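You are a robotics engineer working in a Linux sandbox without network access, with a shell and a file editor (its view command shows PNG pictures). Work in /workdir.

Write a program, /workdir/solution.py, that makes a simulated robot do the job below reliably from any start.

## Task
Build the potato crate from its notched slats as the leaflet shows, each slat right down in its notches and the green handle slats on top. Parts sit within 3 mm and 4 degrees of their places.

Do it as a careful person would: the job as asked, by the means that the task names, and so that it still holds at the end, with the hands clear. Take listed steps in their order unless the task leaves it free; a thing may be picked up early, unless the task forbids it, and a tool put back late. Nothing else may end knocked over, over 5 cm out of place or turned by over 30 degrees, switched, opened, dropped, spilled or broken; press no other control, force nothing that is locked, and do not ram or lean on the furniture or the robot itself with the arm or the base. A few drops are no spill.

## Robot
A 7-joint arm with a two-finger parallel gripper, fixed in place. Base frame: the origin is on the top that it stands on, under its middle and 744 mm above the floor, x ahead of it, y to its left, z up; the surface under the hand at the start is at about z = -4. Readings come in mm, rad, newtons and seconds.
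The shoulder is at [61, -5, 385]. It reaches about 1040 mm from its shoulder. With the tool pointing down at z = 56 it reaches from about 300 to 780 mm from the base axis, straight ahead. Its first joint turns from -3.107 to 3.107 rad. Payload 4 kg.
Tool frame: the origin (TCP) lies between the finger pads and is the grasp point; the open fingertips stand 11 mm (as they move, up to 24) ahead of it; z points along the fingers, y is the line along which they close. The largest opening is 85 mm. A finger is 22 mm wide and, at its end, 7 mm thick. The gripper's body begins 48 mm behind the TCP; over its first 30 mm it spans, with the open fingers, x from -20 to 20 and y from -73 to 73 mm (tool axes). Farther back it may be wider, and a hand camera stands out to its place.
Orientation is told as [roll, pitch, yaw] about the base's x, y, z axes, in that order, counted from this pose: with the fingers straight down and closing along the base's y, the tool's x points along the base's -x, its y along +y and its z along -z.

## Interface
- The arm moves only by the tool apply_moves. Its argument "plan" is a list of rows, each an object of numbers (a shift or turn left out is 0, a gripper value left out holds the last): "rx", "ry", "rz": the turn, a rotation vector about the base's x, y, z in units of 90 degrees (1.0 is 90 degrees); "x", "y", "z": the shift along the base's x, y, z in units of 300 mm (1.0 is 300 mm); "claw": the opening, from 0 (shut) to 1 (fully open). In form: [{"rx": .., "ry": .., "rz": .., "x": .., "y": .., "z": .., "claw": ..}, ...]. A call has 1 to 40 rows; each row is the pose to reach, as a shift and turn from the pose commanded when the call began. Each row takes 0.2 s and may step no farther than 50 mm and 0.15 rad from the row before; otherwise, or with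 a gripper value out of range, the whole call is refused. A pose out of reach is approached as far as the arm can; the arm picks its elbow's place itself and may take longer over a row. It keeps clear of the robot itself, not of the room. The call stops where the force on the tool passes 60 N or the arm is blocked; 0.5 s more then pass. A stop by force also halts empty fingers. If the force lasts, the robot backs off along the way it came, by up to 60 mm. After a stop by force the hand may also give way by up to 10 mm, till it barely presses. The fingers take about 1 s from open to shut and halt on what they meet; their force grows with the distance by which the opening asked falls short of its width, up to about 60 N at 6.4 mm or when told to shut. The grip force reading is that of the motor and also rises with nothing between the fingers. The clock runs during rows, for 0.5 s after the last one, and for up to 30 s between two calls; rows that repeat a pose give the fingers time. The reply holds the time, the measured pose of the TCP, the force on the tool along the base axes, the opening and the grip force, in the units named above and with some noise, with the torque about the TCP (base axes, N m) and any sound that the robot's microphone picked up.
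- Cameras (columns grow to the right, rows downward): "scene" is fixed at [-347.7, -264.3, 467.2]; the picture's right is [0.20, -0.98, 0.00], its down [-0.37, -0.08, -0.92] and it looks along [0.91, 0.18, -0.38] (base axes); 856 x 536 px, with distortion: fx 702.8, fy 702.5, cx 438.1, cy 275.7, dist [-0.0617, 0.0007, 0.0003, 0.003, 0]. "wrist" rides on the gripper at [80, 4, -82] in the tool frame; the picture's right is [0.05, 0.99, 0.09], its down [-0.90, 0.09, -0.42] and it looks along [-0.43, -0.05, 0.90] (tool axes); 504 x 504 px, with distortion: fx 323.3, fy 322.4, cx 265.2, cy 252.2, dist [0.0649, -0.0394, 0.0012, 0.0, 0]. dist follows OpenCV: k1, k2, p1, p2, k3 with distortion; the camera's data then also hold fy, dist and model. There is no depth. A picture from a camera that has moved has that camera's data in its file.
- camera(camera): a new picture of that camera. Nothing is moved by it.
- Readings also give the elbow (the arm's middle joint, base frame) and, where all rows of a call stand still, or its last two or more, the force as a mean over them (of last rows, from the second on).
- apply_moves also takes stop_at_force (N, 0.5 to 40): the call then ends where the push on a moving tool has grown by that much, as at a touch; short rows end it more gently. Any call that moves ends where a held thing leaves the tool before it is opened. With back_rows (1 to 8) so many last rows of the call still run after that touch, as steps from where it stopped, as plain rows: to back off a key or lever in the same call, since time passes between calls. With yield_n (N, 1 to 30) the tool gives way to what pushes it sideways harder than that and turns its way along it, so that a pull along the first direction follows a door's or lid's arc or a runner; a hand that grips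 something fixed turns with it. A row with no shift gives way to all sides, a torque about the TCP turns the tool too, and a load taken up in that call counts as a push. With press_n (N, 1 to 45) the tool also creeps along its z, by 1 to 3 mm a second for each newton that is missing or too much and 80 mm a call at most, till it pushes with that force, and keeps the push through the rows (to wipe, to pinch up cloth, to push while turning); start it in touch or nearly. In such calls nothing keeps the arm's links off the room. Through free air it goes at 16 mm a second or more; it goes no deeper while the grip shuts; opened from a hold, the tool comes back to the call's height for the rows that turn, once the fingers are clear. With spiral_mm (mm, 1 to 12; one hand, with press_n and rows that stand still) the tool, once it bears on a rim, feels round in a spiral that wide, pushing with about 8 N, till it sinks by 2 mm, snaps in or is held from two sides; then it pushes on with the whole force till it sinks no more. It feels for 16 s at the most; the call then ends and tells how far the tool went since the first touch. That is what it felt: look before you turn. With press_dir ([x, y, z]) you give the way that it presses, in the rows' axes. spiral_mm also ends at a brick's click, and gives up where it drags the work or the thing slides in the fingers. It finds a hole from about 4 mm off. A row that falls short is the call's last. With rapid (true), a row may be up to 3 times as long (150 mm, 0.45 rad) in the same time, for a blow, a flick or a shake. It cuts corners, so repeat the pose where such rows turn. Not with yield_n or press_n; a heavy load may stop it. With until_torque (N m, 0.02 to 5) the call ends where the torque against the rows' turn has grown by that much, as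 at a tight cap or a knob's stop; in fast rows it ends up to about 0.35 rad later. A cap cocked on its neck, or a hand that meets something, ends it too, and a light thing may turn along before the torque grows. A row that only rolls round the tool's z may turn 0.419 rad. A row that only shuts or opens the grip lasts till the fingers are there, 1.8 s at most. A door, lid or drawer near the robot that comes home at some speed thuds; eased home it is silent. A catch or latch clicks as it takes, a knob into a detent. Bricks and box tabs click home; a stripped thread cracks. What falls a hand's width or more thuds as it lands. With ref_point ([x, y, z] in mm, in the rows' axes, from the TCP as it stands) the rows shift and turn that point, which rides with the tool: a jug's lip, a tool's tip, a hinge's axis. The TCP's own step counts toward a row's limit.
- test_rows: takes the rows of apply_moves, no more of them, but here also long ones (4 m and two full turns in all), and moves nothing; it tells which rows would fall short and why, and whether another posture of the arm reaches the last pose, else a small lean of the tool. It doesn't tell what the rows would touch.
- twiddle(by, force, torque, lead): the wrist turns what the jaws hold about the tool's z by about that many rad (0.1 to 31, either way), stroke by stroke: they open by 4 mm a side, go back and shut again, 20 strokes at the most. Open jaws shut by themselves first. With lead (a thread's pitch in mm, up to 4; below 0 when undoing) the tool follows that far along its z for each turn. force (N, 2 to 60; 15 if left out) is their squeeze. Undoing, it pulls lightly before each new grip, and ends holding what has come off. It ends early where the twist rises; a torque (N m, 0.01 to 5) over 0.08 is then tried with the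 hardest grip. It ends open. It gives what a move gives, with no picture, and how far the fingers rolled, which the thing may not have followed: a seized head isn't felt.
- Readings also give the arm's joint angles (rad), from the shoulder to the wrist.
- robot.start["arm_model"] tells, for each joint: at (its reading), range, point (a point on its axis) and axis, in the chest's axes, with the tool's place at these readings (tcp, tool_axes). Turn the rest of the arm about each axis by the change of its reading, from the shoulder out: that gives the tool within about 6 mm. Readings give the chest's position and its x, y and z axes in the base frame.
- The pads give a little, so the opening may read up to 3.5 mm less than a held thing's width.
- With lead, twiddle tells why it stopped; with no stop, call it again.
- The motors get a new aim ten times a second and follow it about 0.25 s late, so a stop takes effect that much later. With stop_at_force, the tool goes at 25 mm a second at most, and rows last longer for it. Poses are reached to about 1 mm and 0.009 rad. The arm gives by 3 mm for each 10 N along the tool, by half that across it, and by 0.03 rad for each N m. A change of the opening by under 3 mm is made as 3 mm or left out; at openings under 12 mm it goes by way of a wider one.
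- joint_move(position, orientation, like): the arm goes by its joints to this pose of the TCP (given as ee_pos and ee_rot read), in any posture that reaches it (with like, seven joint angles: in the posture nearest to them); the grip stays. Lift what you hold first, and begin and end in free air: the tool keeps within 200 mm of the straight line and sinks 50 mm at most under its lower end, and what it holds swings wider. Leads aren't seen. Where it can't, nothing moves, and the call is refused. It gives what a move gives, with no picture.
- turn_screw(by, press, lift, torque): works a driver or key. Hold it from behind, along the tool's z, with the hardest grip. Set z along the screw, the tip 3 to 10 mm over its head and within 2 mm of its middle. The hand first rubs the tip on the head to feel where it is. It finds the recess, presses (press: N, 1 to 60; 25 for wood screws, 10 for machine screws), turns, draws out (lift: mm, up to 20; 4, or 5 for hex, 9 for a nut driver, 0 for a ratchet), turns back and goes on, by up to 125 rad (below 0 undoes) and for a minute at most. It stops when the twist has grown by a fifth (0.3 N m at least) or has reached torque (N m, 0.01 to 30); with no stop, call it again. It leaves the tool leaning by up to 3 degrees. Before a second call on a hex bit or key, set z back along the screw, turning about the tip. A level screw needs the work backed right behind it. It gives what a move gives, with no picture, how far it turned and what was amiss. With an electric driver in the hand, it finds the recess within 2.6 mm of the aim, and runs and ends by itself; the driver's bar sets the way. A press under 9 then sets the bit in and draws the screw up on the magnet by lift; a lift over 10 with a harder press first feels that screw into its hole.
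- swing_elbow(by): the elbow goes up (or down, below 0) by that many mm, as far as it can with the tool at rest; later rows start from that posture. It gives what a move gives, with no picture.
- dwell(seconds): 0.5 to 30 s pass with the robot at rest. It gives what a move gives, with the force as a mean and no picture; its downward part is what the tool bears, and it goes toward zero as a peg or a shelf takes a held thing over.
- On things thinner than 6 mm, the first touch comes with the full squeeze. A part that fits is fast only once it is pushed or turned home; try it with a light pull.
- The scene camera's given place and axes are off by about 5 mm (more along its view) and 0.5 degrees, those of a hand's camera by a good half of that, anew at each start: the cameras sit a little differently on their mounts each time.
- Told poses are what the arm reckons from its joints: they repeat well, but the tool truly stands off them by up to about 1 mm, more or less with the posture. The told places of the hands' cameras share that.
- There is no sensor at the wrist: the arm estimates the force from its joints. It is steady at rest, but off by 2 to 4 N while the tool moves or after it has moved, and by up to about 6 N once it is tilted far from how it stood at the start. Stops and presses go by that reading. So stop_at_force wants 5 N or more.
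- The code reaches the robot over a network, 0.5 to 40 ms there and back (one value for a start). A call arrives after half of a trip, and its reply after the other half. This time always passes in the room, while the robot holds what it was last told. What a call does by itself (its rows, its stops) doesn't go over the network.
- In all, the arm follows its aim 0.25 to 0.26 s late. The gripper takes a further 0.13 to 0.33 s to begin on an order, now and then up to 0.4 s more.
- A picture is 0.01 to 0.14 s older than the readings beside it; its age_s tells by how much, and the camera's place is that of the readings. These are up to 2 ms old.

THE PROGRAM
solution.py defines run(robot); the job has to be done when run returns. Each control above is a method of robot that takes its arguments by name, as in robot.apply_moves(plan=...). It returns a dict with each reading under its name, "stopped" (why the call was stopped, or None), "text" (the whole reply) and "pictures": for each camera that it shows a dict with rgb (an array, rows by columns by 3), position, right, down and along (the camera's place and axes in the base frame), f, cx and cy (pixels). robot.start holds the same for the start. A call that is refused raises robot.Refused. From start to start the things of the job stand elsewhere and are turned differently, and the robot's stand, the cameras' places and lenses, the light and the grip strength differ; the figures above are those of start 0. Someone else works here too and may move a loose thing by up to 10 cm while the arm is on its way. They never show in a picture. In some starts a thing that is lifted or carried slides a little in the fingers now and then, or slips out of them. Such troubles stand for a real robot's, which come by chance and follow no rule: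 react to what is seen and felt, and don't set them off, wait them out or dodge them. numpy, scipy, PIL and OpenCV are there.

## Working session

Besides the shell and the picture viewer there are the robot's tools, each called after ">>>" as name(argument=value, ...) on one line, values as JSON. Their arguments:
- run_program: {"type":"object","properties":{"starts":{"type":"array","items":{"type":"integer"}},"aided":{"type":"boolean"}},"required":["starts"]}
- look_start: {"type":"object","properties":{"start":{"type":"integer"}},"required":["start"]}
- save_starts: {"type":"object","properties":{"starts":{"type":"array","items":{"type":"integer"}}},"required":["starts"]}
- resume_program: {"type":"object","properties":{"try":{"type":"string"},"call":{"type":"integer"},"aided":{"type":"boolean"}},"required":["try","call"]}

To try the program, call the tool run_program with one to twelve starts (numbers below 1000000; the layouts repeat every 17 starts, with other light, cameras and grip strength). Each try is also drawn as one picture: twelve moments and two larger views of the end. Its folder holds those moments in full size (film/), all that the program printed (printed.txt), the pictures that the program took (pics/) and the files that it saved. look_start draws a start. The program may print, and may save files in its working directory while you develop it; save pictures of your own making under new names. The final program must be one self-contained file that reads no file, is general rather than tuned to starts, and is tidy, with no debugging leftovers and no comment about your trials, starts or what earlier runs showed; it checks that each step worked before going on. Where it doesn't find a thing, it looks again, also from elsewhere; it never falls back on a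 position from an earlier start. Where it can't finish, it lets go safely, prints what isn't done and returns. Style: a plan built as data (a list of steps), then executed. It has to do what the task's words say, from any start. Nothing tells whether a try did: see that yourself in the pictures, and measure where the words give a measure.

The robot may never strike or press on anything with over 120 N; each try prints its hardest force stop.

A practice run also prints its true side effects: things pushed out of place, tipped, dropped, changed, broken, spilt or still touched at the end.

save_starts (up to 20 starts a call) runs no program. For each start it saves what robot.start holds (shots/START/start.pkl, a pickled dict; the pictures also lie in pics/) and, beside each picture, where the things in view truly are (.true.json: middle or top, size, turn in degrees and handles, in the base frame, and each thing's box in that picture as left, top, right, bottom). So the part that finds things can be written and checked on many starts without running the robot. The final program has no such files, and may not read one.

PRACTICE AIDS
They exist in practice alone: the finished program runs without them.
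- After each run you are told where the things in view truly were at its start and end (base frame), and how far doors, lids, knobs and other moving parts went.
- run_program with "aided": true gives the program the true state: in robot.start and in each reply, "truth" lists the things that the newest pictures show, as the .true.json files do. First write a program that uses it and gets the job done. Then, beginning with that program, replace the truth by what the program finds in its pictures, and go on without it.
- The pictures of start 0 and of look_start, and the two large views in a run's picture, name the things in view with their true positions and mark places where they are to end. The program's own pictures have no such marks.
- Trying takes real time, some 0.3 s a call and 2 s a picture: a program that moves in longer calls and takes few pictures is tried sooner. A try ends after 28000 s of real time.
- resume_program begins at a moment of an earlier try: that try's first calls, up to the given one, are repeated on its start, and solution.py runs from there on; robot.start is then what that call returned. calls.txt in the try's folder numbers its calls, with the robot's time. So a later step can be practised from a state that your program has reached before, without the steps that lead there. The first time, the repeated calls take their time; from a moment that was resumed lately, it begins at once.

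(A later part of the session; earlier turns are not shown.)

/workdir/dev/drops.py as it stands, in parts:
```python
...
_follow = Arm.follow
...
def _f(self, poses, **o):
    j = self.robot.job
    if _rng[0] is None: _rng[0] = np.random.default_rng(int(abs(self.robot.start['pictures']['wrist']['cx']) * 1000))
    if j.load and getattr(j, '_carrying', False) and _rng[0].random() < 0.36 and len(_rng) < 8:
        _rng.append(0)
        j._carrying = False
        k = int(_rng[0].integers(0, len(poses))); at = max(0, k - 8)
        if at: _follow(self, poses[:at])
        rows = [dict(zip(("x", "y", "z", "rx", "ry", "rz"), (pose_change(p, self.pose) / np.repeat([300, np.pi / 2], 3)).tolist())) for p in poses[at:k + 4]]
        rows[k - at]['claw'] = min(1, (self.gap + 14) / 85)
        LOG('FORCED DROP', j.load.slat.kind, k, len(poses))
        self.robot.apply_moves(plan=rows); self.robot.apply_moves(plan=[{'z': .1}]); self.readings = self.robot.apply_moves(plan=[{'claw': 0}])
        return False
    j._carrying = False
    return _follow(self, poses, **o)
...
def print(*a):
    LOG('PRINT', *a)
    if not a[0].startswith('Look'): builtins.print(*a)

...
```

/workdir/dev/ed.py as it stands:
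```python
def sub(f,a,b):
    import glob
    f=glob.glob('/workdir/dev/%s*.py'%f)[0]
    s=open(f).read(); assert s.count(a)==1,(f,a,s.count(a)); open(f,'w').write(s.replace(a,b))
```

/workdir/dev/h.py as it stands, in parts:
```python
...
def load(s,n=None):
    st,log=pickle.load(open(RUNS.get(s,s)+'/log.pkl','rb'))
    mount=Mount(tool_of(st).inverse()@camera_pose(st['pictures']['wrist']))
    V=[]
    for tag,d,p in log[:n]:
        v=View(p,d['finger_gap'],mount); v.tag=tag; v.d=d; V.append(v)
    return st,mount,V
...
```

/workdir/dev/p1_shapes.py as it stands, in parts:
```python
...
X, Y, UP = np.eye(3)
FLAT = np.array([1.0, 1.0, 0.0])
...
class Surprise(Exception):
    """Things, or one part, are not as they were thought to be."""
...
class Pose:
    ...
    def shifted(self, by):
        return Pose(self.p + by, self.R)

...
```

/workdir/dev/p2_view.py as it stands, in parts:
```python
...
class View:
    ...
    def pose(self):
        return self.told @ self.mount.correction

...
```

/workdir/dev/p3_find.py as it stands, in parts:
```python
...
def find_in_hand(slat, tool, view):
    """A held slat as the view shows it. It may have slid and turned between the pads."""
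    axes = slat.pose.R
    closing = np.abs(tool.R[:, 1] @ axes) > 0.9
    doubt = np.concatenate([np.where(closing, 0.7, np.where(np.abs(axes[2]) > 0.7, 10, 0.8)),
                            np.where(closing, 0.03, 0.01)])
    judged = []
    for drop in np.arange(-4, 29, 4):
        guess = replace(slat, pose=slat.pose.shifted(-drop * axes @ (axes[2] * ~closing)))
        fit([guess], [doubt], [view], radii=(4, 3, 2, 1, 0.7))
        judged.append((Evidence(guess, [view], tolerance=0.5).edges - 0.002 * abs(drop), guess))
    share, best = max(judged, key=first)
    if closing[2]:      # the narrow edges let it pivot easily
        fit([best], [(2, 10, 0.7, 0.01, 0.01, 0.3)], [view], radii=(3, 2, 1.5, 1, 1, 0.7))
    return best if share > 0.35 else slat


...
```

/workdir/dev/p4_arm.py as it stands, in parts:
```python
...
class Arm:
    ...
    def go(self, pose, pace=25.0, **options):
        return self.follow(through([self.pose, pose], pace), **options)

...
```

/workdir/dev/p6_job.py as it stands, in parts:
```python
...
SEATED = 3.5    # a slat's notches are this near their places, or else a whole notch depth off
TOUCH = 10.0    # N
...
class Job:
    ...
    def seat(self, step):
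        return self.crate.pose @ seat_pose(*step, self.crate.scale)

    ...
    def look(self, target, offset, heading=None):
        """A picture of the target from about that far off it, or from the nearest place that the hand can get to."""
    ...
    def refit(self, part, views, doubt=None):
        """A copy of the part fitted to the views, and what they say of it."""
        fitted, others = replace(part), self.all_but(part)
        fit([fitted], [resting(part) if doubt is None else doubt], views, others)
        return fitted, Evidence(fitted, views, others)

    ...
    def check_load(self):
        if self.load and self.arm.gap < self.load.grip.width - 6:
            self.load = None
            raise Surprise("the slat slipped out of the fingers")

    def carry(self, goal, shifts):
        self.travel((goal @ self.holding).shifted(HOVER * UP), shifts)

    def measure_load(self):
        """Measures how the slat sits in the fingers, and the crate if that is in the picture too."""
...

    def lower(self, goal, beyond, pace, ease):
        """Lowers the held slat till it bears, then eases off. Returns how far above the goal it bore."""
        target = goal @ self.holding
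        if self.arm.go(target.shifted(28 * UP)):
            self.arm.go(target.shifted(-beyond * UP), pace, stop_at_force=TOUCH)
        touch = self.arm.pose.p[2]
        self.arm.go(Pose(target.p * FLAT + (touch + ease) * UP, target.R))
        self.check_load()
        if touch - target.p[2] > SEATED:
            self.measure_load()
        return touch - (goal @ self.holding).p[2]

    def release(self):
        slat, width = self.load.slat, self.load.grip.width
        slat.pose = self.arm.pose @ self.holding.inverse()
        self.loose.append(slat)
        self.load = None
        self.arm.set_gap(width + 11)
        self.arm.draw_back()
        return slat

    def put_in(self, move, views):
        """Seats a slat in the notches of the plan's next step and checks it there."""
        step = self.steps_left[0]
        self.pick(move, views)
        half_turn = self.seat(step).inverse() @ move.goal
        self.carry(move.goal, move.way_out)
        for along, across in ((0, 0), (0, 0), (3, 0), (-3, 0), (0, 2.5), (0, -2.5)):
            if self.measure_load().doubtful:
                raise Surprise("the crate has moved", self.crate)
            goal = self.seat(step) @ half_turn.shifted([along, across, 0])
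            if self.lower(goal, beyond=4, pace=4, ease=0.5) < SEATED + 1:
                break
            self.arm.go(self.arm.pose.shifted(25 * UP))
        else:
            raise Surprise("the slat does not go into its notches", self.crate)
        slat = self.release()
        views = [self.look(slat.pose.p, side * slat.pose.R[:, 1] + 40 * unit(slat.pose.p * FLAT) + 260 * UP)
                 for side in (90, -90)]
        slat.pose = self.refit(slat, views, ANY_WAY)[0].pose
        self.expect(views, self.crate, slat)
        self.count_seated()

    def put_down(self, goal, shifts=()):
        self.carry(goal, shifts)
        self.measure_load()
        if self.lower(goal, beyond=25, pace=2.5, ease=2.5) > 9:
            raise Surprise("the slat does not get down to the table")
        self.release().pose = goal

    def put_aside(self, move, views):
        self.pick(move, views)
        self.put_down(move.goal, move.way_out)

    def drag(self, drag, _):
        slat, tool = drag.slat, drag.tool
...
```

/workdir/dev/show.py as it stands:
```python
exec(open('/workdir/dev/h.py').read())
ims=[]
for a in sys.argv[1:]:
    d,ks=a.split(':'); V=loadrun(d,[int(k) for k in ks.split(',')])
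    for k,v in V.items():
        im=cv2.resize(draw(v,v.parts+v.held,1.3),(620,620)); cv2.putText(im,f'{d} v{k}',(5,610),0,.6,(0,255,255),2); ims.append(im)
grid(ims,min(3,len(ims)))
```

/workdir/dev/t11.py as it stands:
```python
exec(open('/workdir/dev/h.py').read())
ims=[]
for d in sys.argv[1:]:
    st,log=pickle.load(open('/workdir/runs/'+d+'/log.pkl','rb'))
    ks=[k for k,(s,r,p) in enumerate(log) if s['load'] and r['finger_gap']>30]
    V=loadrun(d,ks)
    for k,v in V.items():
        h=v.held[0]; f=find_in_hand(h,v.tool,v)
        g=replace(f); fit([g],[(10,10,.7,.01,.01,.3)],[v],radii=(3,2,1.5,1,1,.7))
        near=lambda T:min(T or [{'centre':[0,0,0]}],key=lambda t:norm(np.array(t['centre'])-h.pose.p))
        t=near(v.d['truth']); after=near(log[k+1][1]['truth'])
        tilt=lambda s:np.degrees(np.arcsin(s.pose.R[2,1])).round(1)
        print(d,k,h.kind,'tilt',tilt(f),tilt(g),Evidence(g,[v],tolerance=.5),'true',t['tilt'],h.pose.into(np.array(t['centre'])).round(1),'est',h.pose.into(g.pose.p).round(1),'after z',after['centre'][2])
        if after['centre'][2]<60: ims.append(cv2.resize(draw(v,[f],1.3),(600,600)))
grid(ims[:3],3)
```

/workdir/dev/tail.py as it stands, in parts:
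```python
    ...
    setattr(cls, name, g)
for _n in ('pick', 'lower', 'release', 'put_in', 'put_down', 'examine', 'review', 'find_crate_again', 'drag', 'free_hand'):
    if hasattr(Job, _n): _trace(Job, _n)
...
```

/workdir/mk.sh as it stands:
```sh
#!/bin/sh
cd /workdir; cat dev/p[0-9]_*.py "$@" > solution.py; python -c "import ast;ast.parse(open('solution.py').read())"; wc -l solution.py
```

```bash
cd /workdir && grep -B3 -A1 "FORCED" runs/023_start31/log.txt | tail -5 | cut -c1-250; f=runs/023_start29/log.txt; for n in $(grep -n "held up" $f | cut -d: -f1 ); do sed -n "$((n-10)),${n}p" $f | grep -vE "refit|picture|review" | cut -c1-240; echo; done; f=runs/023_start32/log.txt;  n=$(grep -n "not where" $f | head -1 | cut -d: -f1); sed -n "$((n-32)),${n}p" $f | grep -vE "picture|review" | cut -c1-240
```

```text
   24     #192 apply 7 [773.3, -230.2, 48.8] F [-1. -0.  2.] gap 36.5 q [-0.2  1.4  0.5  0.6 -0.5  1.1 -1.7] t 319.5  
   24     #193 apply 1 [773.3, -230.0, 49.5] F [-1. -0.  3.] gap 14.7 q [-0.2  1.4  0.5  0.6 -0.5  1.1 -1.7] t 321.0  
   24     #194 apply 7 [748.5, -187.6, 138.2] F [0. 0. 0.] gap 0.0 q [-0.1  1.2  0.5  0.8 -0.5  1.1 -1.4] t 322.9 stopped in row 6: the held thing left the tool; the commanded pose is now the measured one 
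   24 FORCED DROP long 15 20
   24 PRINT Stopped: row 1 steps farther than a row can; nothing moved. Not done: long slat of layer 4, long slat of layer 4, handle slat of layer 5, handle slat of layer 5.
   26 < examine [v50, v51, v52]
   27 PRINT Looking again: FAKE short 94.
   27 > pick Move(slat=short[732.6  24.7  56.3] yaw107.6 up[0.   0.83 0.55], grip=faces1 lean0.49 pitch-0.50 tcp[ 0.  0. 21.] open47 cost5.7, way_out=[array([ 0.,  0., 20.])], goal=P[473.4 302.5  16.4]) []
   27     #163 apply 1 [617.1, -28.1, 227.2] F [ 0. -2.  1.] gap 47.4 q [-0.5  0.8 -0.2  1.5 -0.5  1.   0.3] t 271.6  
   27     #164 apply 21 [684.5, 37.9, 122.3] F [ 2. -3.  0.] gap 47.4 q [ 0.3  1.6  0.6  0.   0.   2.  -1.3] t 276.5  
   27     #165 apply 5 [653.8, 27.7, 281.9] F [ 2. -1.  2.] gap 47.4 q [ 0.4  1.2  0.6  0.5  0.1  1.9 -1.2] t 278.2  
   27     #166 apply 6 [685.5, 38.7, 399.7] F [-2. -2.  0.] gap 47.4 q [ 0.2  0.8  0.4  0.6 -0.3  1.7 -1.1] t 280.0  
   27     #167 joint 0 [480.2, 0.2, 399.8] F [0. 0. 1.] gap 47.4 q [-0.   0.3  0.   1.5 -0.   1.3  0. ] t 283.8  
   27     #168 apply 21 [683.5, 37.2, 129.8] F [ 2. -1.  3.] gap 47.4 q [ 0.3  1.6  0.4  0.1  0.1  2.  -1.3] t 288.7  
   27 PRINT Looking again: the hand was held up on its way.

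   39 < examine [v107]
   40 > put_in Move(slat=long[ 213.7 -193.4   28.3] yaw99.9 up[-0.  0.  1.], grip=faces1 lean0.00 pitch0.00 tcp[20.  0. 12.] open30 cost0.3, way_out=[array([ 0.,  0., 20.])], goal=P[511.5  66.3 142.8]) [v107]
   40 PRINT Looking again: FAKE long 57.
   40 > pick Move(slat=long[ 202.  -137.5   28.3] yaw105.5 up[-0.  0.  1.], grip=faces1 lean0.00 pitch0.00 tcp[20.  0. 12.] open30 cost0.3, way_out=[array([ 0.,  0., 20.])], goal=P[511.5  66.3 142.8]) []
   40     #365 apply 1 [250.9, -182.7, 248.4] F [ 1. -2.  1.] gap 30.4 q [-0.2  0.2  0.4  2.3  0.1  0.8 -0.9] t 608.2  
   40     #366 apply 10 [225.6, -175.9, 109.0] F [ 0. -2.  3.] gap 30.4 q [-0.8  0.6  0.   2.5 -0.2  0.  -0.3] t 610.6  
   40     #367 apply 5 [225.4, -175.4, 269.4] F [ 0. -2. -1.] gap 30.4 q [-0.6  0.   0.3  2.3 -0.   0.8 -0.5] t 612.1  
   40     #368 apply 4 [225.4, -176.2, 400.9] F [ 1. -2.  3.] gap 30.4 q [-0.5 -0.2  0.2  2.   0.   1.3 -0.5] t 613.4  
   40     #369 joint 0 [480.7, 0.5, 399.8] F [ 2. -2.  3.] gap 30.4 q [-0.   0.3 -0.   1.5  0.   1.3 -0. ] t 615.6  
   40     #370 apply 21 [225.1, -176.9, 105.8] F [ 2. -2.  1.] gap 30.4 q [-0.8  0.6 -0.   2.5 -0.4 -0.  -0.1] t 620.2  
   40 PRINT Looking again: the hand was held up on its way.

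   86     #322 apply 9 [368.0, 49.8, 119.6] F [ 0. -1.  1.] gap 58.8 q [-0.2  0.7 -0.   2.2 -0.7  0.6 -0.1] t 566.0  
   86   refit long [-0.3  0.5 -0.5] (long[358.3  81.9  43.1] yaw121.4 up[-0.35  0.93  0.13], <n401 e0.85 x0.64 c0.00>)
   86     #324 apply 7 [361.5, 70.8, 69.4] F [-2. -1. -0.] gap 58.8 q [-0.2  0.8 -0.1  2.2 -0.8  0.4  0. ] t 569.0  
   86     #325 apply 1 [361.4, 70.6, 69.6] F [-2. -1.  0.] gap 42.8 q [-0.2  0.8 -0.1  2.2 -0.8  0.4  0. ] t 570.8  
   86 > put_down P[369.1 140.4 117.7] [array([ 0.,  0., 20.])]
   86     #326 apply 14 [358.3, 157.6, 184.3] F [-1. -1.  1.] gap 42.8 q [ 1.8  1.1  1.1  2.1 -0.3  0.7 -1.6] t 574.4  
   86 > measure_load
   86 < measure_load (array([-19.72,  20.95,   0.61]), array([-0. , -0.1, -0.2]), 'nominal', array([-20.  ,  20.47,   0.  ]), <n0 e0.00 x0.00 c0.00>, crate[551.3 -18.6   1.6] yaw-147.3 up[-0. -0.  1.])
   86 > lower P[369.1 140.4 117.7]
   86     #328 apply 1 [358.5, 157.7, 164.5] F [-1. -2.  0.] gap 42.8 q [ 1.8  1.1  1.1  2.1 -0.3  0.7 -1.6] t 575.2  
   86     #329 apply 21 [359.0, 158.5, 137.6] F [ 0. -3.  2.] gap 42.8 q [ 1.8  1.2  1.1  2.1 -0.3  0.7 -1.7] t 578.5 stopped in row 14: the force on the tool changed by as much as was asked; the commanded pose now lies on the row's line, a
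   86     #330 apply 1 [357.8, 158.5, 139.5] F [-1. -2. -1.] gap 42.8 q [ 1.8  1.2  1.1  2.1 -0.3  0.7 -1.7] t 579.2  
   86 < lower 0.16076546420643467
   86 > release
   86     #331 apply 1 [357.7, 158.3, 139.4] F [-0. -3.  0.] gap 53.6 q [ 1.8  1.2  1.1  2.1 -0.3  0.7 -1.7] t 580.3  
   86     #332 apply 4 [336.1, 193.0, 177.7] F [-1. -2.  0.] gap 53.6 q [ 1.9  1.1  1.1  2.  -0.3  0.8 -1.7] t 581.6  
   86 < release long[368.6 140.6 119.7] yaw95.4 up[-1.  0.  0.]
   87 > examine long[596.2 286.6 117.7] yaw37.9 up[-1. -0.  0.]
   87     #333 apply 18 [517.7, 353.5, 295.6] F [ 0. -1.  0.] gap 53.6 q [ 1.2  0.8  0.6  1.2  0.1  1.2 -0.2] t 586.6  
   87     #334 apply 1 [517.6, 353.5, 295.6] F [ 0. -1.  0.] gap 85.2 q [ 1.2  0.8  0.6  1.2  0.1  1.2 -0.2] t 587.9  
   87     #336 apply 8 [606.7, 302.2, 310.9] F [-0. -1.  0.] gap 85.2 q [ 0.6  1.   0.4  0.5 -0.3  1.8  0. ] t 590.0  
   87     #338 apply 9 [599.4, 184.4, 298.4] F [ 0. -1.  1.] gap 85.2 q [ 0.2  0.7  0.2  1.3 -0.7  1.3  0.4] t 592.4  
   87   refit short [-1.5  0.4  0.6] (short[777.7 127.9  23.2] yaw-57.0 up[0. 0. 1.], <n163 e0.81 x0.86 c0.00>)
   87   refit long [-0.2 -1.   0.1] (long[ 191.7 -168.8   23.7] yaw-58.0 up[ 0.   -0.02  1.  ], <n185 e0.66 x0.36 c0.00>)
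   87   refit long [1.5 1.7 0.7] (long[597.6 288.3 118.5] yaw-1.5 up[-1.   -0.01 -0.01], <n281 e0.12 x0.17 c0.97>)
   87 PRINT Looking again: a part (long) is not where it was.
```

```bash
cd /workdir && cat > dev/tr.py <<'E'
import pickle,sys,numpy as np
# tr.py run first last: true changes of things between pictures
st,log=pickle.load(open('/workdir/runs/'+sys.argv[1]+'/log.pkl','rb')); seen=[]
for k in range(int(sys.argv[3])+1):
    for t in log[k][1]['truth'] or []:
        c=np.array(t['centre'])
        if not any(n==t['name'] and np.abs(c-o).max()<4 for n,o in seen):
            seen.append((t['name'],c))
            if k>=int(sys.argv[2]): print('v%d'%k,t['name'],t['centre'],t['yaw'],t['tilt'])
E
f=runs/023_start32/log.txt; grep -nE "put_down|FORCED|PRINT|left the tool" $f | sed -n '8,22p' | cut -c1-200; python dev/tr.py 023_start32 55 100
```

```text
259:   20 PRINT Looking again: the slat slipped out of the fingers.
347:   26 FORCED DROP long 8 19
351:   26 PRINT Looking again: the slat slipped out of the fingers.
393:   32 > put_down P[596.2 286.6 117.7] [array([ 0.,  0., 20.])]
426:   33     #226 apply 19 [370.2, -106.7, 167.1] F [ 1. -2.  0.] gap 0.0 q [-0.1  0.5  0.3  2.2 -0.2  0.5 -0. ] t 375.9 stopped in row 9: the held thing left the tool; the commanded pose is now the 
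427:   33 PRINT Looking again: the slat slipped out of the fingers.
469:   39 > put_down P[369.1 140.4 117.7] [array([ 0.,  0., 20.])]
471:   39 FORCED DROP long 12 27
475:   39 PRINT Looking again: the slat slipped out of the fingers.
517:   52 > put_down P[369.1 140.4 117.7] [array([ 0.,  0., 20.])]
518:   52     #279 apply 15 [355.4, 101.5, 149.3] F [-0.  0.  1.] gap 24.1 q [ 0.6  0.5  0.4  2.3 -0.6  0.4 -0.6] t 472.3 stopped in row 7: the held thing left the tool; the commanded pose is now the 
519:   52 PRINT Looking again: the slat slipped out of the fingers.
556:   68 PRINT Looking again: FAKE long 21.
562:   68 PRINT Looking again: the slat has moved.
606:   86 > put_down P[369.1 140.4 117.7] [array([ 0.,  0., 20.])]
v57 long slat [369.0, -70.0, 9.0] -46.0 90
v65 long slat [596.0, 286.0, 164.0] 49.0 90
v66 long slat [721.0, 352.0, -3.0] 27.0 90
v68 long slat [326.0, -124.0, 9.0] -44.0 90
v76 long slat [349.0, 88.0, 41.0] -54.0 93
v84 long slat [359.0, 82.0, 44.0] -59.0 97
v100 long slat [369.0, 140.0, 165.0] -143.0 90
```

```bash
cd /workdir && f=runs/023_start32/log.txt; sed -n '386,412p' $f | grep -vE "picture|review|refit" | cut -c1-230; OMP_NUM_THREADS=1 python dev/show.py 023_start32:65
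```

```text
   32 > pick Move(slat=long[368.1 -70.1   8.5] yaw134.4 up[-0.    1.   -0.01], grip=faces0 lean0.13 pitch0.50 tcp[20.  0. 23.] open59 cost3.0, way_out=[array([ 0.,  0., 20.])], goal=P[596.2 286.6 117.7]) [v61, v62, v63]
   32     #204 apply 1 [336.3, -148.2, 197.4] F [2. 0. 2.] gap 59.1 q [-0.8  0.5  0.   2.1 -0.5  0.8  0.6] t 332.6  
   32     #205 apply 8 [394.6, -108.1, 79.3] F [-0. -1.  2.] gap 59.1 q [-0.5  0.9  0.1  1.7 -0.4  1.   0.1] t 334.7  
   32     #207 apply 7 [380.2, -86.5, 32.6] F [ 0. -0. -1.] gap 59.1 q [-0.5  1.   0.1  1.8 -0.4  0.8  0.1] t 337.7  
   32     #208 apply 1 [380.4, -86.4, 32.9] F [ 0. -2.  3.] gap 43.6 q [-0.5  1.   0.1  1.8 -0.4  0.8  0.1] t 339.7  
   32 > put_down P[596.2 286.6 117.7] [array([ 0.,  0., 20.])]
   32     #209 apply 22 [565.8, 254.0, 182.1] F [ 0. -1.  1.] gap 43.6 q [ 0.4  0.8 -0.   1.4  0.   1.   0. ] t 344.8  
   32     #210 apply 11 [576.4, 272.9, 184.2] F [-1. -2. -2.] gap 43.6 q [ 0.2  0.9 -0.2  2.3  0.1 -1.1  0.2] t 347.8  
   32 > measure_load
   32 < measure_load (array([-16.91,  25.1 ,   0.99]), array([-0.3, -0.3, -0.5]), 'nominal', array([-20.  ,  23.29,   0.  ]), <n0 e0.00 x0.00 c0.00>, crate[551.3 -18.6   1.6] yaw-147.3 up[-0. -0.  1.])
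   32 > lower P[596.2 286.6 117.7]
   32     #212 apply 1 [574.4, 274.8, 162.7] F [-1. -3.  1.] gap 43.6 q [ 0.2  1.  -0.2  2.3  0.1 -1.2  0.2] t 348.6  
   32     #213 apply 22 [576.0, 274.5, 138.1] F [-1. -2.  2.] gap 43.6 q [ 0.2  1.1 -0.2  2.2  0.1 -1.2  0.2] t 352.1 stopped in row 15: the force on the tool changed by as much as was asked; the commanded pose now lies on the row
   32     #214 apply 1 [573.5, 273.5, 140.0] F [-1. -1.  0.] gap 43.6 q [ 0.2  1.1 -0.2  2.3  0.1 -1.2  0.2] t 352.8  
   32 < lower 3.4731718722139817
   32 > release
   32     #215 apply 1 [573.2, 273.6, 140.3] F [-0. -2.  2.] gap 54.0 q [ 0.2  1.1 -0.2  2.3  0.1 -1.2  0.2] t 353.9  
   32     #216 apply 4 [533.2, 247.6, 167.0] F [ 0. -3.  1.] gap 54.0 q [ 0.2  1.  -0.2  2.4  0.1 -1.3  0.2] t 355.2  thud
   32 < release long[595.  286.2 122.9] yaw-172.1 up[-1.    0.01  0.  ]
   32 > examine long[ 308.6 -140.9   23.4] yaw-57.1 up[ 0.   -0.01  1.  ]
   32     #217 apply 22 [379.4, 20.4, 249.6] F [-0. -2.  2.] gap 54.0 q [ 0.5  0.3  0.4  2.1  0.   0.8 -0.7] t 361.0  
   32     #218 apply 7 [302.4, -91.5, 283.0] F [ 1. -2.  1.] gap 54.0 q [ 0.4  0.   0.6  2.3  0.3  0.8 -1.1] t 362.9  
   32     #219 apply 1 [302.5, -91.4, 283.0] F [ 0. -2.  1.] gap 85.2 q [ 0.4  0.   0.6  2.3  0.3  0.8 -1.1] t 364.4  
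```

View /tmp/m.png

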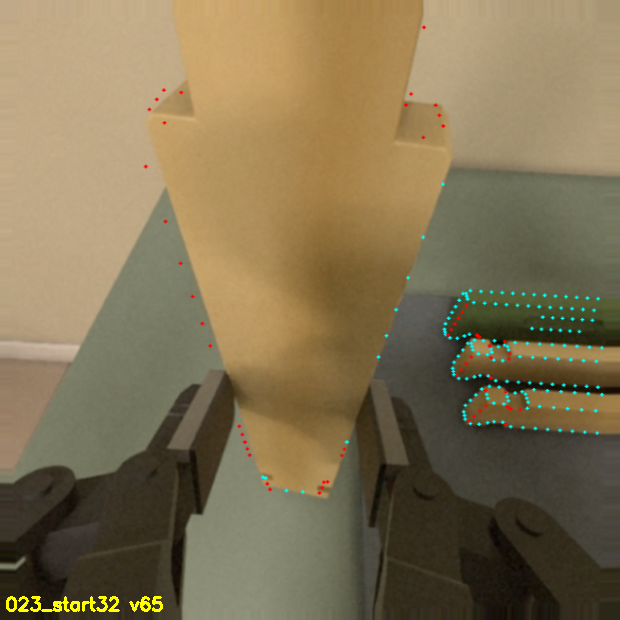

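```bash
cd /workdir && cat > /tmp/e.py <<'E'
exec(open('/workdir/dev/ed.py').read())
sub('p3','[(2, 10, 0.7, 0.01, 0.01, 0.3)]','[(2, 10, 0.7, 0.1, 0.01, 0.3)]')
s=open('/workdir/dev/p6_job.py').read()
a=s.index('    def lower('); b=s.index('    def release(')
s=s[:a]+'''    def lower(self, goal, beyond, pace):
        """Lowers the held slat till it bears, at most that far beyond the goal. Returns the hand's height there."""
        target = goal @ self.holding
        if self.arm.go(target.shifted(28 * UP)):
            self.arm.go(target.shifted(-beyond * UP), pace, stop_at_force=TOUCH)
        self.check_load()
        return self.arm.pose.p[2]

    def sink_in(self, goal):
        """Lowers the held slat into notches and settles it there. Returns whether it is right down."""
        target, touch = goal @ self.holding, self.lower(goal, beyond=4, pace=4)
        self.arm.go(Pose(target.p * FLAT + (touch + 0.5) * UP, target.R))
        self.check_load()
        if touch - target.p[2] > SEATED:
            self.measure_load()
        return touch - (goal @ self.holding).p[2] < SEATED + 1

'''+s[b:]
a=s.index('    def put_down('); b=s.index('    def put_aside(')
s=s[:a]+'''    def put_down(self, goal, shifts=()):
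        self.carry(goal, shifts)
        self.measure_load()
        if self.lower(goal, beyond=25, pace=2.5) - (goal @ self.holding).p[2] > 12:
            raise Surprise("the slat does not get down to the table")
        self.arm.go(self.arm.pose.shifted(2.5 * UP))
        slat = self.release()
        slat.pose = goal
        if self.refit(slat, [self.arm.look()])[1].doubtful:
            raise Surprise("the slat did not stay as it was put down", slat)

'''+s[b:]
open('/workdir/dev/p6_job.py','w').write(s)
sub('p6','''            goal = self.seat(step) @ half_turn.shifted([along, across, 0])
            if self.lower(goal, beyond=4, pace=4, ease=0.5) < SEATED + 1:
''','''            if self.sink_in(self.seat(step) @ half_turn.shifted([along, across, 0])):
''')
sub('drops','        if at: _follow(self, poses[:at])\n','        if at and not _follow(self, poses[:at]): return False\n')
sub('tail',"'pick', 'lower',","'pick', 'sink_in',")
sub('t11','(10,10,.7,.01,.01,.3)','(2,10,.7,.01,.01,.3)')
E
python /tmp/e.py; OMP_NUM_THREADS=1 python dev/t11.py $(cd runs; ls -d 022_start2[3478] 023_*) 2>&1 | grep -v "tilt -\?[89][0-9]" | cut -c1-160; ./mk.sh dev/tail.py dev/drops.py
```

```text
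022_start23 42 long tilt -1.3 -1.3 <n41 e0.69 x0.47 c0.00 s23> true 90 [-0.5 -0.4 -0.9] est [-0.8  0.8  0. ] after z 120.0
022_start23 53 long tilt -0.2 0.2 <n54 e0.12 x0.00 c0.05 s-19> true 90 [-58.   58.1  -1.4] est [ 0.4 -2.7  0.2] after z 14.0
022_start23 69 long tilt 0.3 0.3 <n41 e0.78 x0.71 c0.00 s32> true 90 [ 0.8  0.2 -0.3] est [ 0.5 -0.8  0.3] after z 120.0
022_start23 120 long tilt 0.7 0.7 <n55 e0.79 x0.60 c0.00 s39> true 90 [ 0.4 -1.  -0.6] est [ 0.1 -1.2 -0.4] after z 131.0
022_start24 28 short tilt -0.1 -0.1 <n56 e0.73 x0.73 c0.00 s44> true 89 [-0.  -0.3 -0.7] est [ 0.4 -1.1 -0.3] after z 89.0
022_start24 47 short tilt 2.5 2.5 <n39 e0.69 x0.55 c0.00 s24> true 90 [-1.7 -5.6  0.6] est [-1.9 -6.4  0.2] after z 89.0
022_start24 92 short tilt -0.2 -0.2 <n56 e0.81 x0.82 c0.00 s52> true 90 [-0.4 -0.5 -0.5] est [-0.7 -1.2  0.3] after z 89.0
022_start24 138 long tilt -0.4 -0.4 <n46 e0.70 x0.59 c0.00 s29> true 90 [-6.2 -2.6 -0.2] est [-6.  -3.   0.2] after z 124.0
022_start24 161 handle tilt 0.0 0.0 <n42 e0.77 x0.79 c0.00 s31> true 90 [ 0.9  2.7 -0.4] est [1.1 1.7 0. ] after z 89.0
022_start27 65 long tilt 0.3 1.7 <n35 e0.29 x0.17 c0.00 s-0> true 90 [ 1.5 -5.9 -0.9] est [ 0.2 -3.6 -0.5] after z 60.0
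022_start27 77 long tilt 0.0 0.0 <n42 e0.72 x0.60 c0.00 s29> true 90 [-1.2  0.2 -0.9] est [-0.2 -0.1 -0.4] after z 119.0
022_start28 60 long tilt 0.0 0.0 <n42 e0.67 x0.53 c0.00 s25> true 90 [ 0.3  0.  -0.4] est [-0.4 -0.2 -0.6] after z 130.0
022_start28 123 long tilt 0.3 0.3 <n48 e0.74 x0.50 c0.00 s29> true 90 [-0.4  0.5  0.3] est [-0.6 -0.1 -0.1] after z 142.0
022_start28 141 long tilt -0.3 -0.3 <n42 e0.68 x0.56 c0.00 s26> true 90 [0.1 0.1 0.2] est [-0.1 -0.2 -0.3] after z 130.0
022_start28 160 long tilt 0.2 0.2 <n40 e0.69 x0.57 c0.00 s26> true 90 [-0.6  0.8  0.6] est [-0.2  0.2  0.1] after z 130.0
022_start28 172 handle tilt -0.2 -0.8 <n64 e0.22 x0.15 c0.00 s-8> true 90 [ 0.2  0.8 -0.8] est [ 0.4 -0.4  0. ] after z 94.0
022_start28 207 long tilt -0.0 -0.0 <n42 e0.75 x0.71 c0.00 s33> true 90 [-0.5 -0.4  0.6] est [-0.8 -0.4 -0.3] after z 130.0
022_start28 212 long tilt 0.1 0.1 <n42 e0.77 x0.77 c0.00 s35> true 90 [-1.   0.1  0.3] est [-0.7  0.3 -0.2] after z 130.0
022_start28 217 long tilt -0.2 14.3 <n42 e0.07 x0.00 c0.04 s-16> true 90 [59.4 15.3 -0.1] est [-0.   1.6 -0. ] after z 103.0
022_start28 218 long tilt 1.6 4.9 <n43 e0.00 x0.00 c0.04 s-20> true 90 [55.5 20.4 -0.3] est [-0.   1.4 -0. ] after z 120.0
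022_start28 219 long tilt -0.1 9.6 <n42 e0.00 x0.00 c0.07 s-21> true 90 [55.6 20.8  0.3] est [-0.   4.1 -0. ] after z 106.0
022_start28 220 long tilt -0.4 9.7 <n44 e0.04 x0.00 c0.08 s-20> true 90 [55.2 20.3 -0.1] est [-0.   4.2 -0. ] after z 94.0
022_start28 250 long tilt -0.2 -0.2 <n44 e0.70 x0.51 c0.00 s26> true 90 [-0.   0.4  0.3] est [-0.5  1.  -0.3] after z 130.0
023_start29 147 handle tilt -0.3 -0.3 <n41 e0.76 x0.81 c0.00 s39> true 89 [-0.2 -1.9  1.4] est [-0.6 -0.8 -0.1] after z 93.0
023_start30 40 long tilt 0.0 0.0 <n47 e0.80 x0.68 c0.00 s36> true 90 [-0.1  0.1 -0.4] est [ 0.3 -0.5  0.2] after z 131.0
023_start30 105 handle tilt -0.3 -0.3 <n67 e0.63 x0.63 c0.00 s37> true 90 [-1.5 -0.8 -0. ] est [-0.9 -0.5  0.2] after z 96.0
023_start32 65 long tilt 0.5 0.5 <n45 e0.62 x0.26 c0.00 s17> true 90 [ 0.2 -0.3  0.4] est [-3.6 -0.9 -1. ] after z -3.0
023_start32 100 long tilt 0.0 -0.0 <n29 e0.69 x0.58 c0.00 s20> true 90 [-0.6 -0.1 -0.6] est [-0.3 -0.4 -1. ] after z 118.0
023_start32 158 long tilt 0.7 0.7 <n45 e0.80 x0.72 c0.00 s34> true 90 [ 0.6 -0.2  0. ] est [ 1.9 -1.9  0.3] after z 118.0
023_start33 92 short tilt 0.1 0.1 <n41 e0.76 x0.69 c0.00 s32> true 90 [-0.5 -0.5  0.4] est [-0.3  0.1 -0.1] after z 99.0
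023_start35 105 handle tilt 0.2 0.1 <n44 e0.89 x0.84 c0.00 s38> true 89 [1.3 0.3 0.2] est [1.  0.1 0.2] after z 86.0
1789 solution.py
```

```bash
cd /workdir && cat mk.sh && ls dev && wc -l dev/p[0-9]_*.py solution.py && cat dev/drops.py dev/tail.py
```

```text
#!/bin/sh
cd /workdir; cat dev/p[0-9]_*.py "$@" > solution.py; python -c "import ast;ast.parse(open('solution.py').read())"; wc -l solution.py
aided1.py
aided2.py
baseline1.py
chk.py
drops.py
ed.py
ev.sh
h.py
mlib.py
p1_shapes.py
p2_view.py
p3_find.py
p4_arm.py
p5_plan.py
p6_job.py
plate.py
show.py
t1.py
t10.py
t11.py
t12.py
t13.py
t2.py
t3.py
t4.py
t5.py
t6.py
t7.py
t8.py
t9.py
tail.py
tr.py
   298 dev/p1_shapes.py
   270 dev/p2_view.py
   227 dev/p3_find.py
   176 dev/p4_arm.py
   238 dev/p5_plan.py
   462 dev/p6_job.py
  1789 solution.py
  3460 total


# ---- development only: lets go of carried slats at random, to practise the recovery
_follow = Arm.follow
_rng = [None]
def _f(self, poses, **o):
    j = self.robot.job
    if _rng[0] is None: _rng[0] = np.random.default_rng(int(abs(self.robot.start['pictures']['wrist']['cx']) * 1000))
    if j.load and getattr(j, '_carrying', False) and _rng[0].random() < 0.36 and len(_rng) < 8:
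        _rng.append(0)
        j._carrying = False
        k = int(_rng[0].integers(0, len(poses))); at = max(0, k - 8)
        if at and not _follow(self, poses[:at]): return False
        rows = [dict(zip(("x", "y", "z", "rx", "ry", "rz"), (pose_change(p, self.pose) / np.repeat([300, np.pi / 2], 3)).tolist())) for p in poses[at:k + 4]]
        rows[k - at]['claw'] = min(1, (self.gap + 14) / 85)
        LOG('FORCED DROP', j.load.slat.kind, k, len(poses))
        self.robot.apply_moves(plan=rows); self.robot.apply_moves(plan=[{'z': .1}]); self.readings = self.robot.apply_moves(plan=[{'claw': 0}])
        return False
    j._carrying = False
    return _follow(self, poses, **o)
Arm.follow = _f
_carry = Job.carry
def _cr(self, *a):
    self._carrying = True
    return _carry(self, *a)
Job.carry = _cr
def print(*a):
    LOG('PRINT', *a)
    if not a[0].startswith('Look'): builtins.print(*a)

_pick = Job.pick
def _pk(self, move, views):
    r = _rng[0]
    if r.random() < 0.12:
        part = move.slat if r.random() < 0.6 else self.crate
        for _ in range(200):
            d = r.uniform(8, 100) * compass(r.uniform(0, 7)); new = part.pose.shifted(d).turned(r.uniform(-.25, .25) * UP)
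            if all(o.distance(replace(part, pose=new).skin()).min() > 3 for o in self.parts if o is not part):
                LOG('PRINT', 'Looking again: FAKE %s %.0f.' % (part.kind, norm(d)))
                if part is self.crate and norm(move.goal.p - self.seat(self.steps_left[0]).p) < 1: move.goal = new @ part.pose.inverse() @ move.goal
                part.pose = new; views = []
                break
    return _pick(self, move, views)
Job.pick = _pk


# ---- development logging
import pickle, time, traceback, builtins
np.set_printoptions(suppress=True, precision=2, linewidth=200)
_T0 = time.process_time()
def LOG(*a):
    with open('log.txt', 'a') as f: builtins.print('%5.0f' % (time.process_time() - _T0), *a, file=f)
def print(*a):
    LOG('PRINT', *a); builtins.print(*a)
Evidence.__repr__ = lambda s: f"<n{s.seen} e{s.edges:.2f} x{s.ends:.2f} c{s.miscoloured:.2f}>"
Part.__repr__ = lambda s: f"{s.kind}{s.pose.p.round(1)} yaw{np.degrees(bearing(s.pose.R[:, 0])):.1f} up{s.pose.R[2].round(2)}"
Grip.__repr__ = lambda g: 'faces%d lean%.2f pitch%.2f tcp%s open%.0f cost%.1f' % (g.by_faces, g.lean, g.pitch, g.tcp.round(0), g.opening, g.cost)
Pose.__repr__ = lambda s: f"P{s.p.round(1)}"
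View.__repr__ = lambda s: f"v{getattr(s, 'n', '')}"
class Spy:
    def __init__(s, robot):
        s.r = robot; s.Refused = robot.Refused; s.start = dict(robot.start); s.log = []; s.n = 0; s.job = None
        if 'ee_pos' not in s.start or 'wrist' not in s.start.get('pictures', {}):
            s.start.update(robot.dwell(seconds=.5)); s.start['pictures'] = robot.camera(camera='wrist')['pictures']
        s.d = s.start
    def camera(s, **k):
        d = s.r.camera(**k); s.n += 1; j = s.job
        state = dict(parts=[(p.kind, p.pose.p, p.pose.R, p.scale, p.steps) for p in j.parts] if j.crate else [], corr=(j.arm.mount.correction.p, j.arm.mount.correction.R), grey=j.arm.mount.grey,
                     board=j.board and (j.board.pose.p, j.board.pose.R, j.board.half), load=j.load and (j.load.slat.kind, j.holding.p, j.holding.R))
        s.log.append((state, {**{a: b for a, b in s.d.items() if a != 'pictures'}, 'truth': d.get('truth')}, d['pictures']['wrist'])); LOG('    #%d picture v%d' % (s.n, len(s.log) - 1)); s.truth = d.get('truth')
        return d
    def __getattr__(s, name):
        def call(**k):
            d = getattr(s.r, name)(**k); s.n += 1
            if 'ee_pos' in d:
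                s.d = d
                LOG('    #%d' % s.n, name[:5], len(k.get('plan', [])), d['ee_pos'], 'F', np.round(d['ft_force']), 'gap', d['finger_gap'], 'q', np.round(d['joint angles'], 1), 't', d['time_s'], d['stopped'] or '', d.get('heard', ''))
            return d
        return call
def _trace(cls, name, show=lambda self, r: r):
    f = getattr(cls, name)
    def g(self, *a, **k):
        LOG('>', name, *a)
        r = f(self, *a, **k)
        out = show(self, r)
        if out is not None: LOG('<', name, out)
        return r
    setattr(cls, name, g)
for _n in ('pick', 'sink_in', 'release', 'put_in', 'put_down', 'examine', 'review', 'find_crate_again', 'drag', 'free_hand'):
    if hasattr(Job, _n): _trace(Job, _n)
_trace(Job, 'survey', lambda j, r: (j.crate.scale, j.arm.mount.correction.p, j.board.half, len(j.loose), j.parts))
_trace(Job, 'search', lambda j, r: (j.missing, len(j.crate.steps), j.parts))
_trace(Job, 'count_seated', lambda j, r: (len(j.crate.steps)))
_trace(Job, 'measure_load', lambda j, r: (j.holding.p, np.degrees(pose_change(j.holding, j.load.grip.holding)[3:]).round(1), 'nominal', j.load.grip.holding.p, r, j.crate))
_refit = Job.refit
def _r(self, part, *a):
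    r = _refit(self, part, *a); LOG('  refit', part.kind, pose_change(r[0].pose, part.pose)[:3].round(1), r); return r
Job.refit = _r
_cs = Job.count_seated
def _c(self):
    if self.steps_left and self.loose: LOG('  MISPLACED %.1f' % min(misplacement(s, self.seat(self.steps_left[0])) for s in self.loose))
    return _cs(self)
Job.count_seated = _c
_look = Arm.look
def _l(self):
    v = _look(self); v.n = len(self.robot.log) - 1; return v
Arm.look = _l
_init = Job.__init__
def _i(self, robot):
    _init(self, robot); robot.job = self
Job.__init__ = _i
_run = run
def run(robot):
    spy = Spy(robot)
    try: _run(spy)
    except Exception:
        LOG(traceback.format_exc()); raise
    finally: pickle.dump((spy.start, spy.log), open('log.pkl', 'wb'))
```

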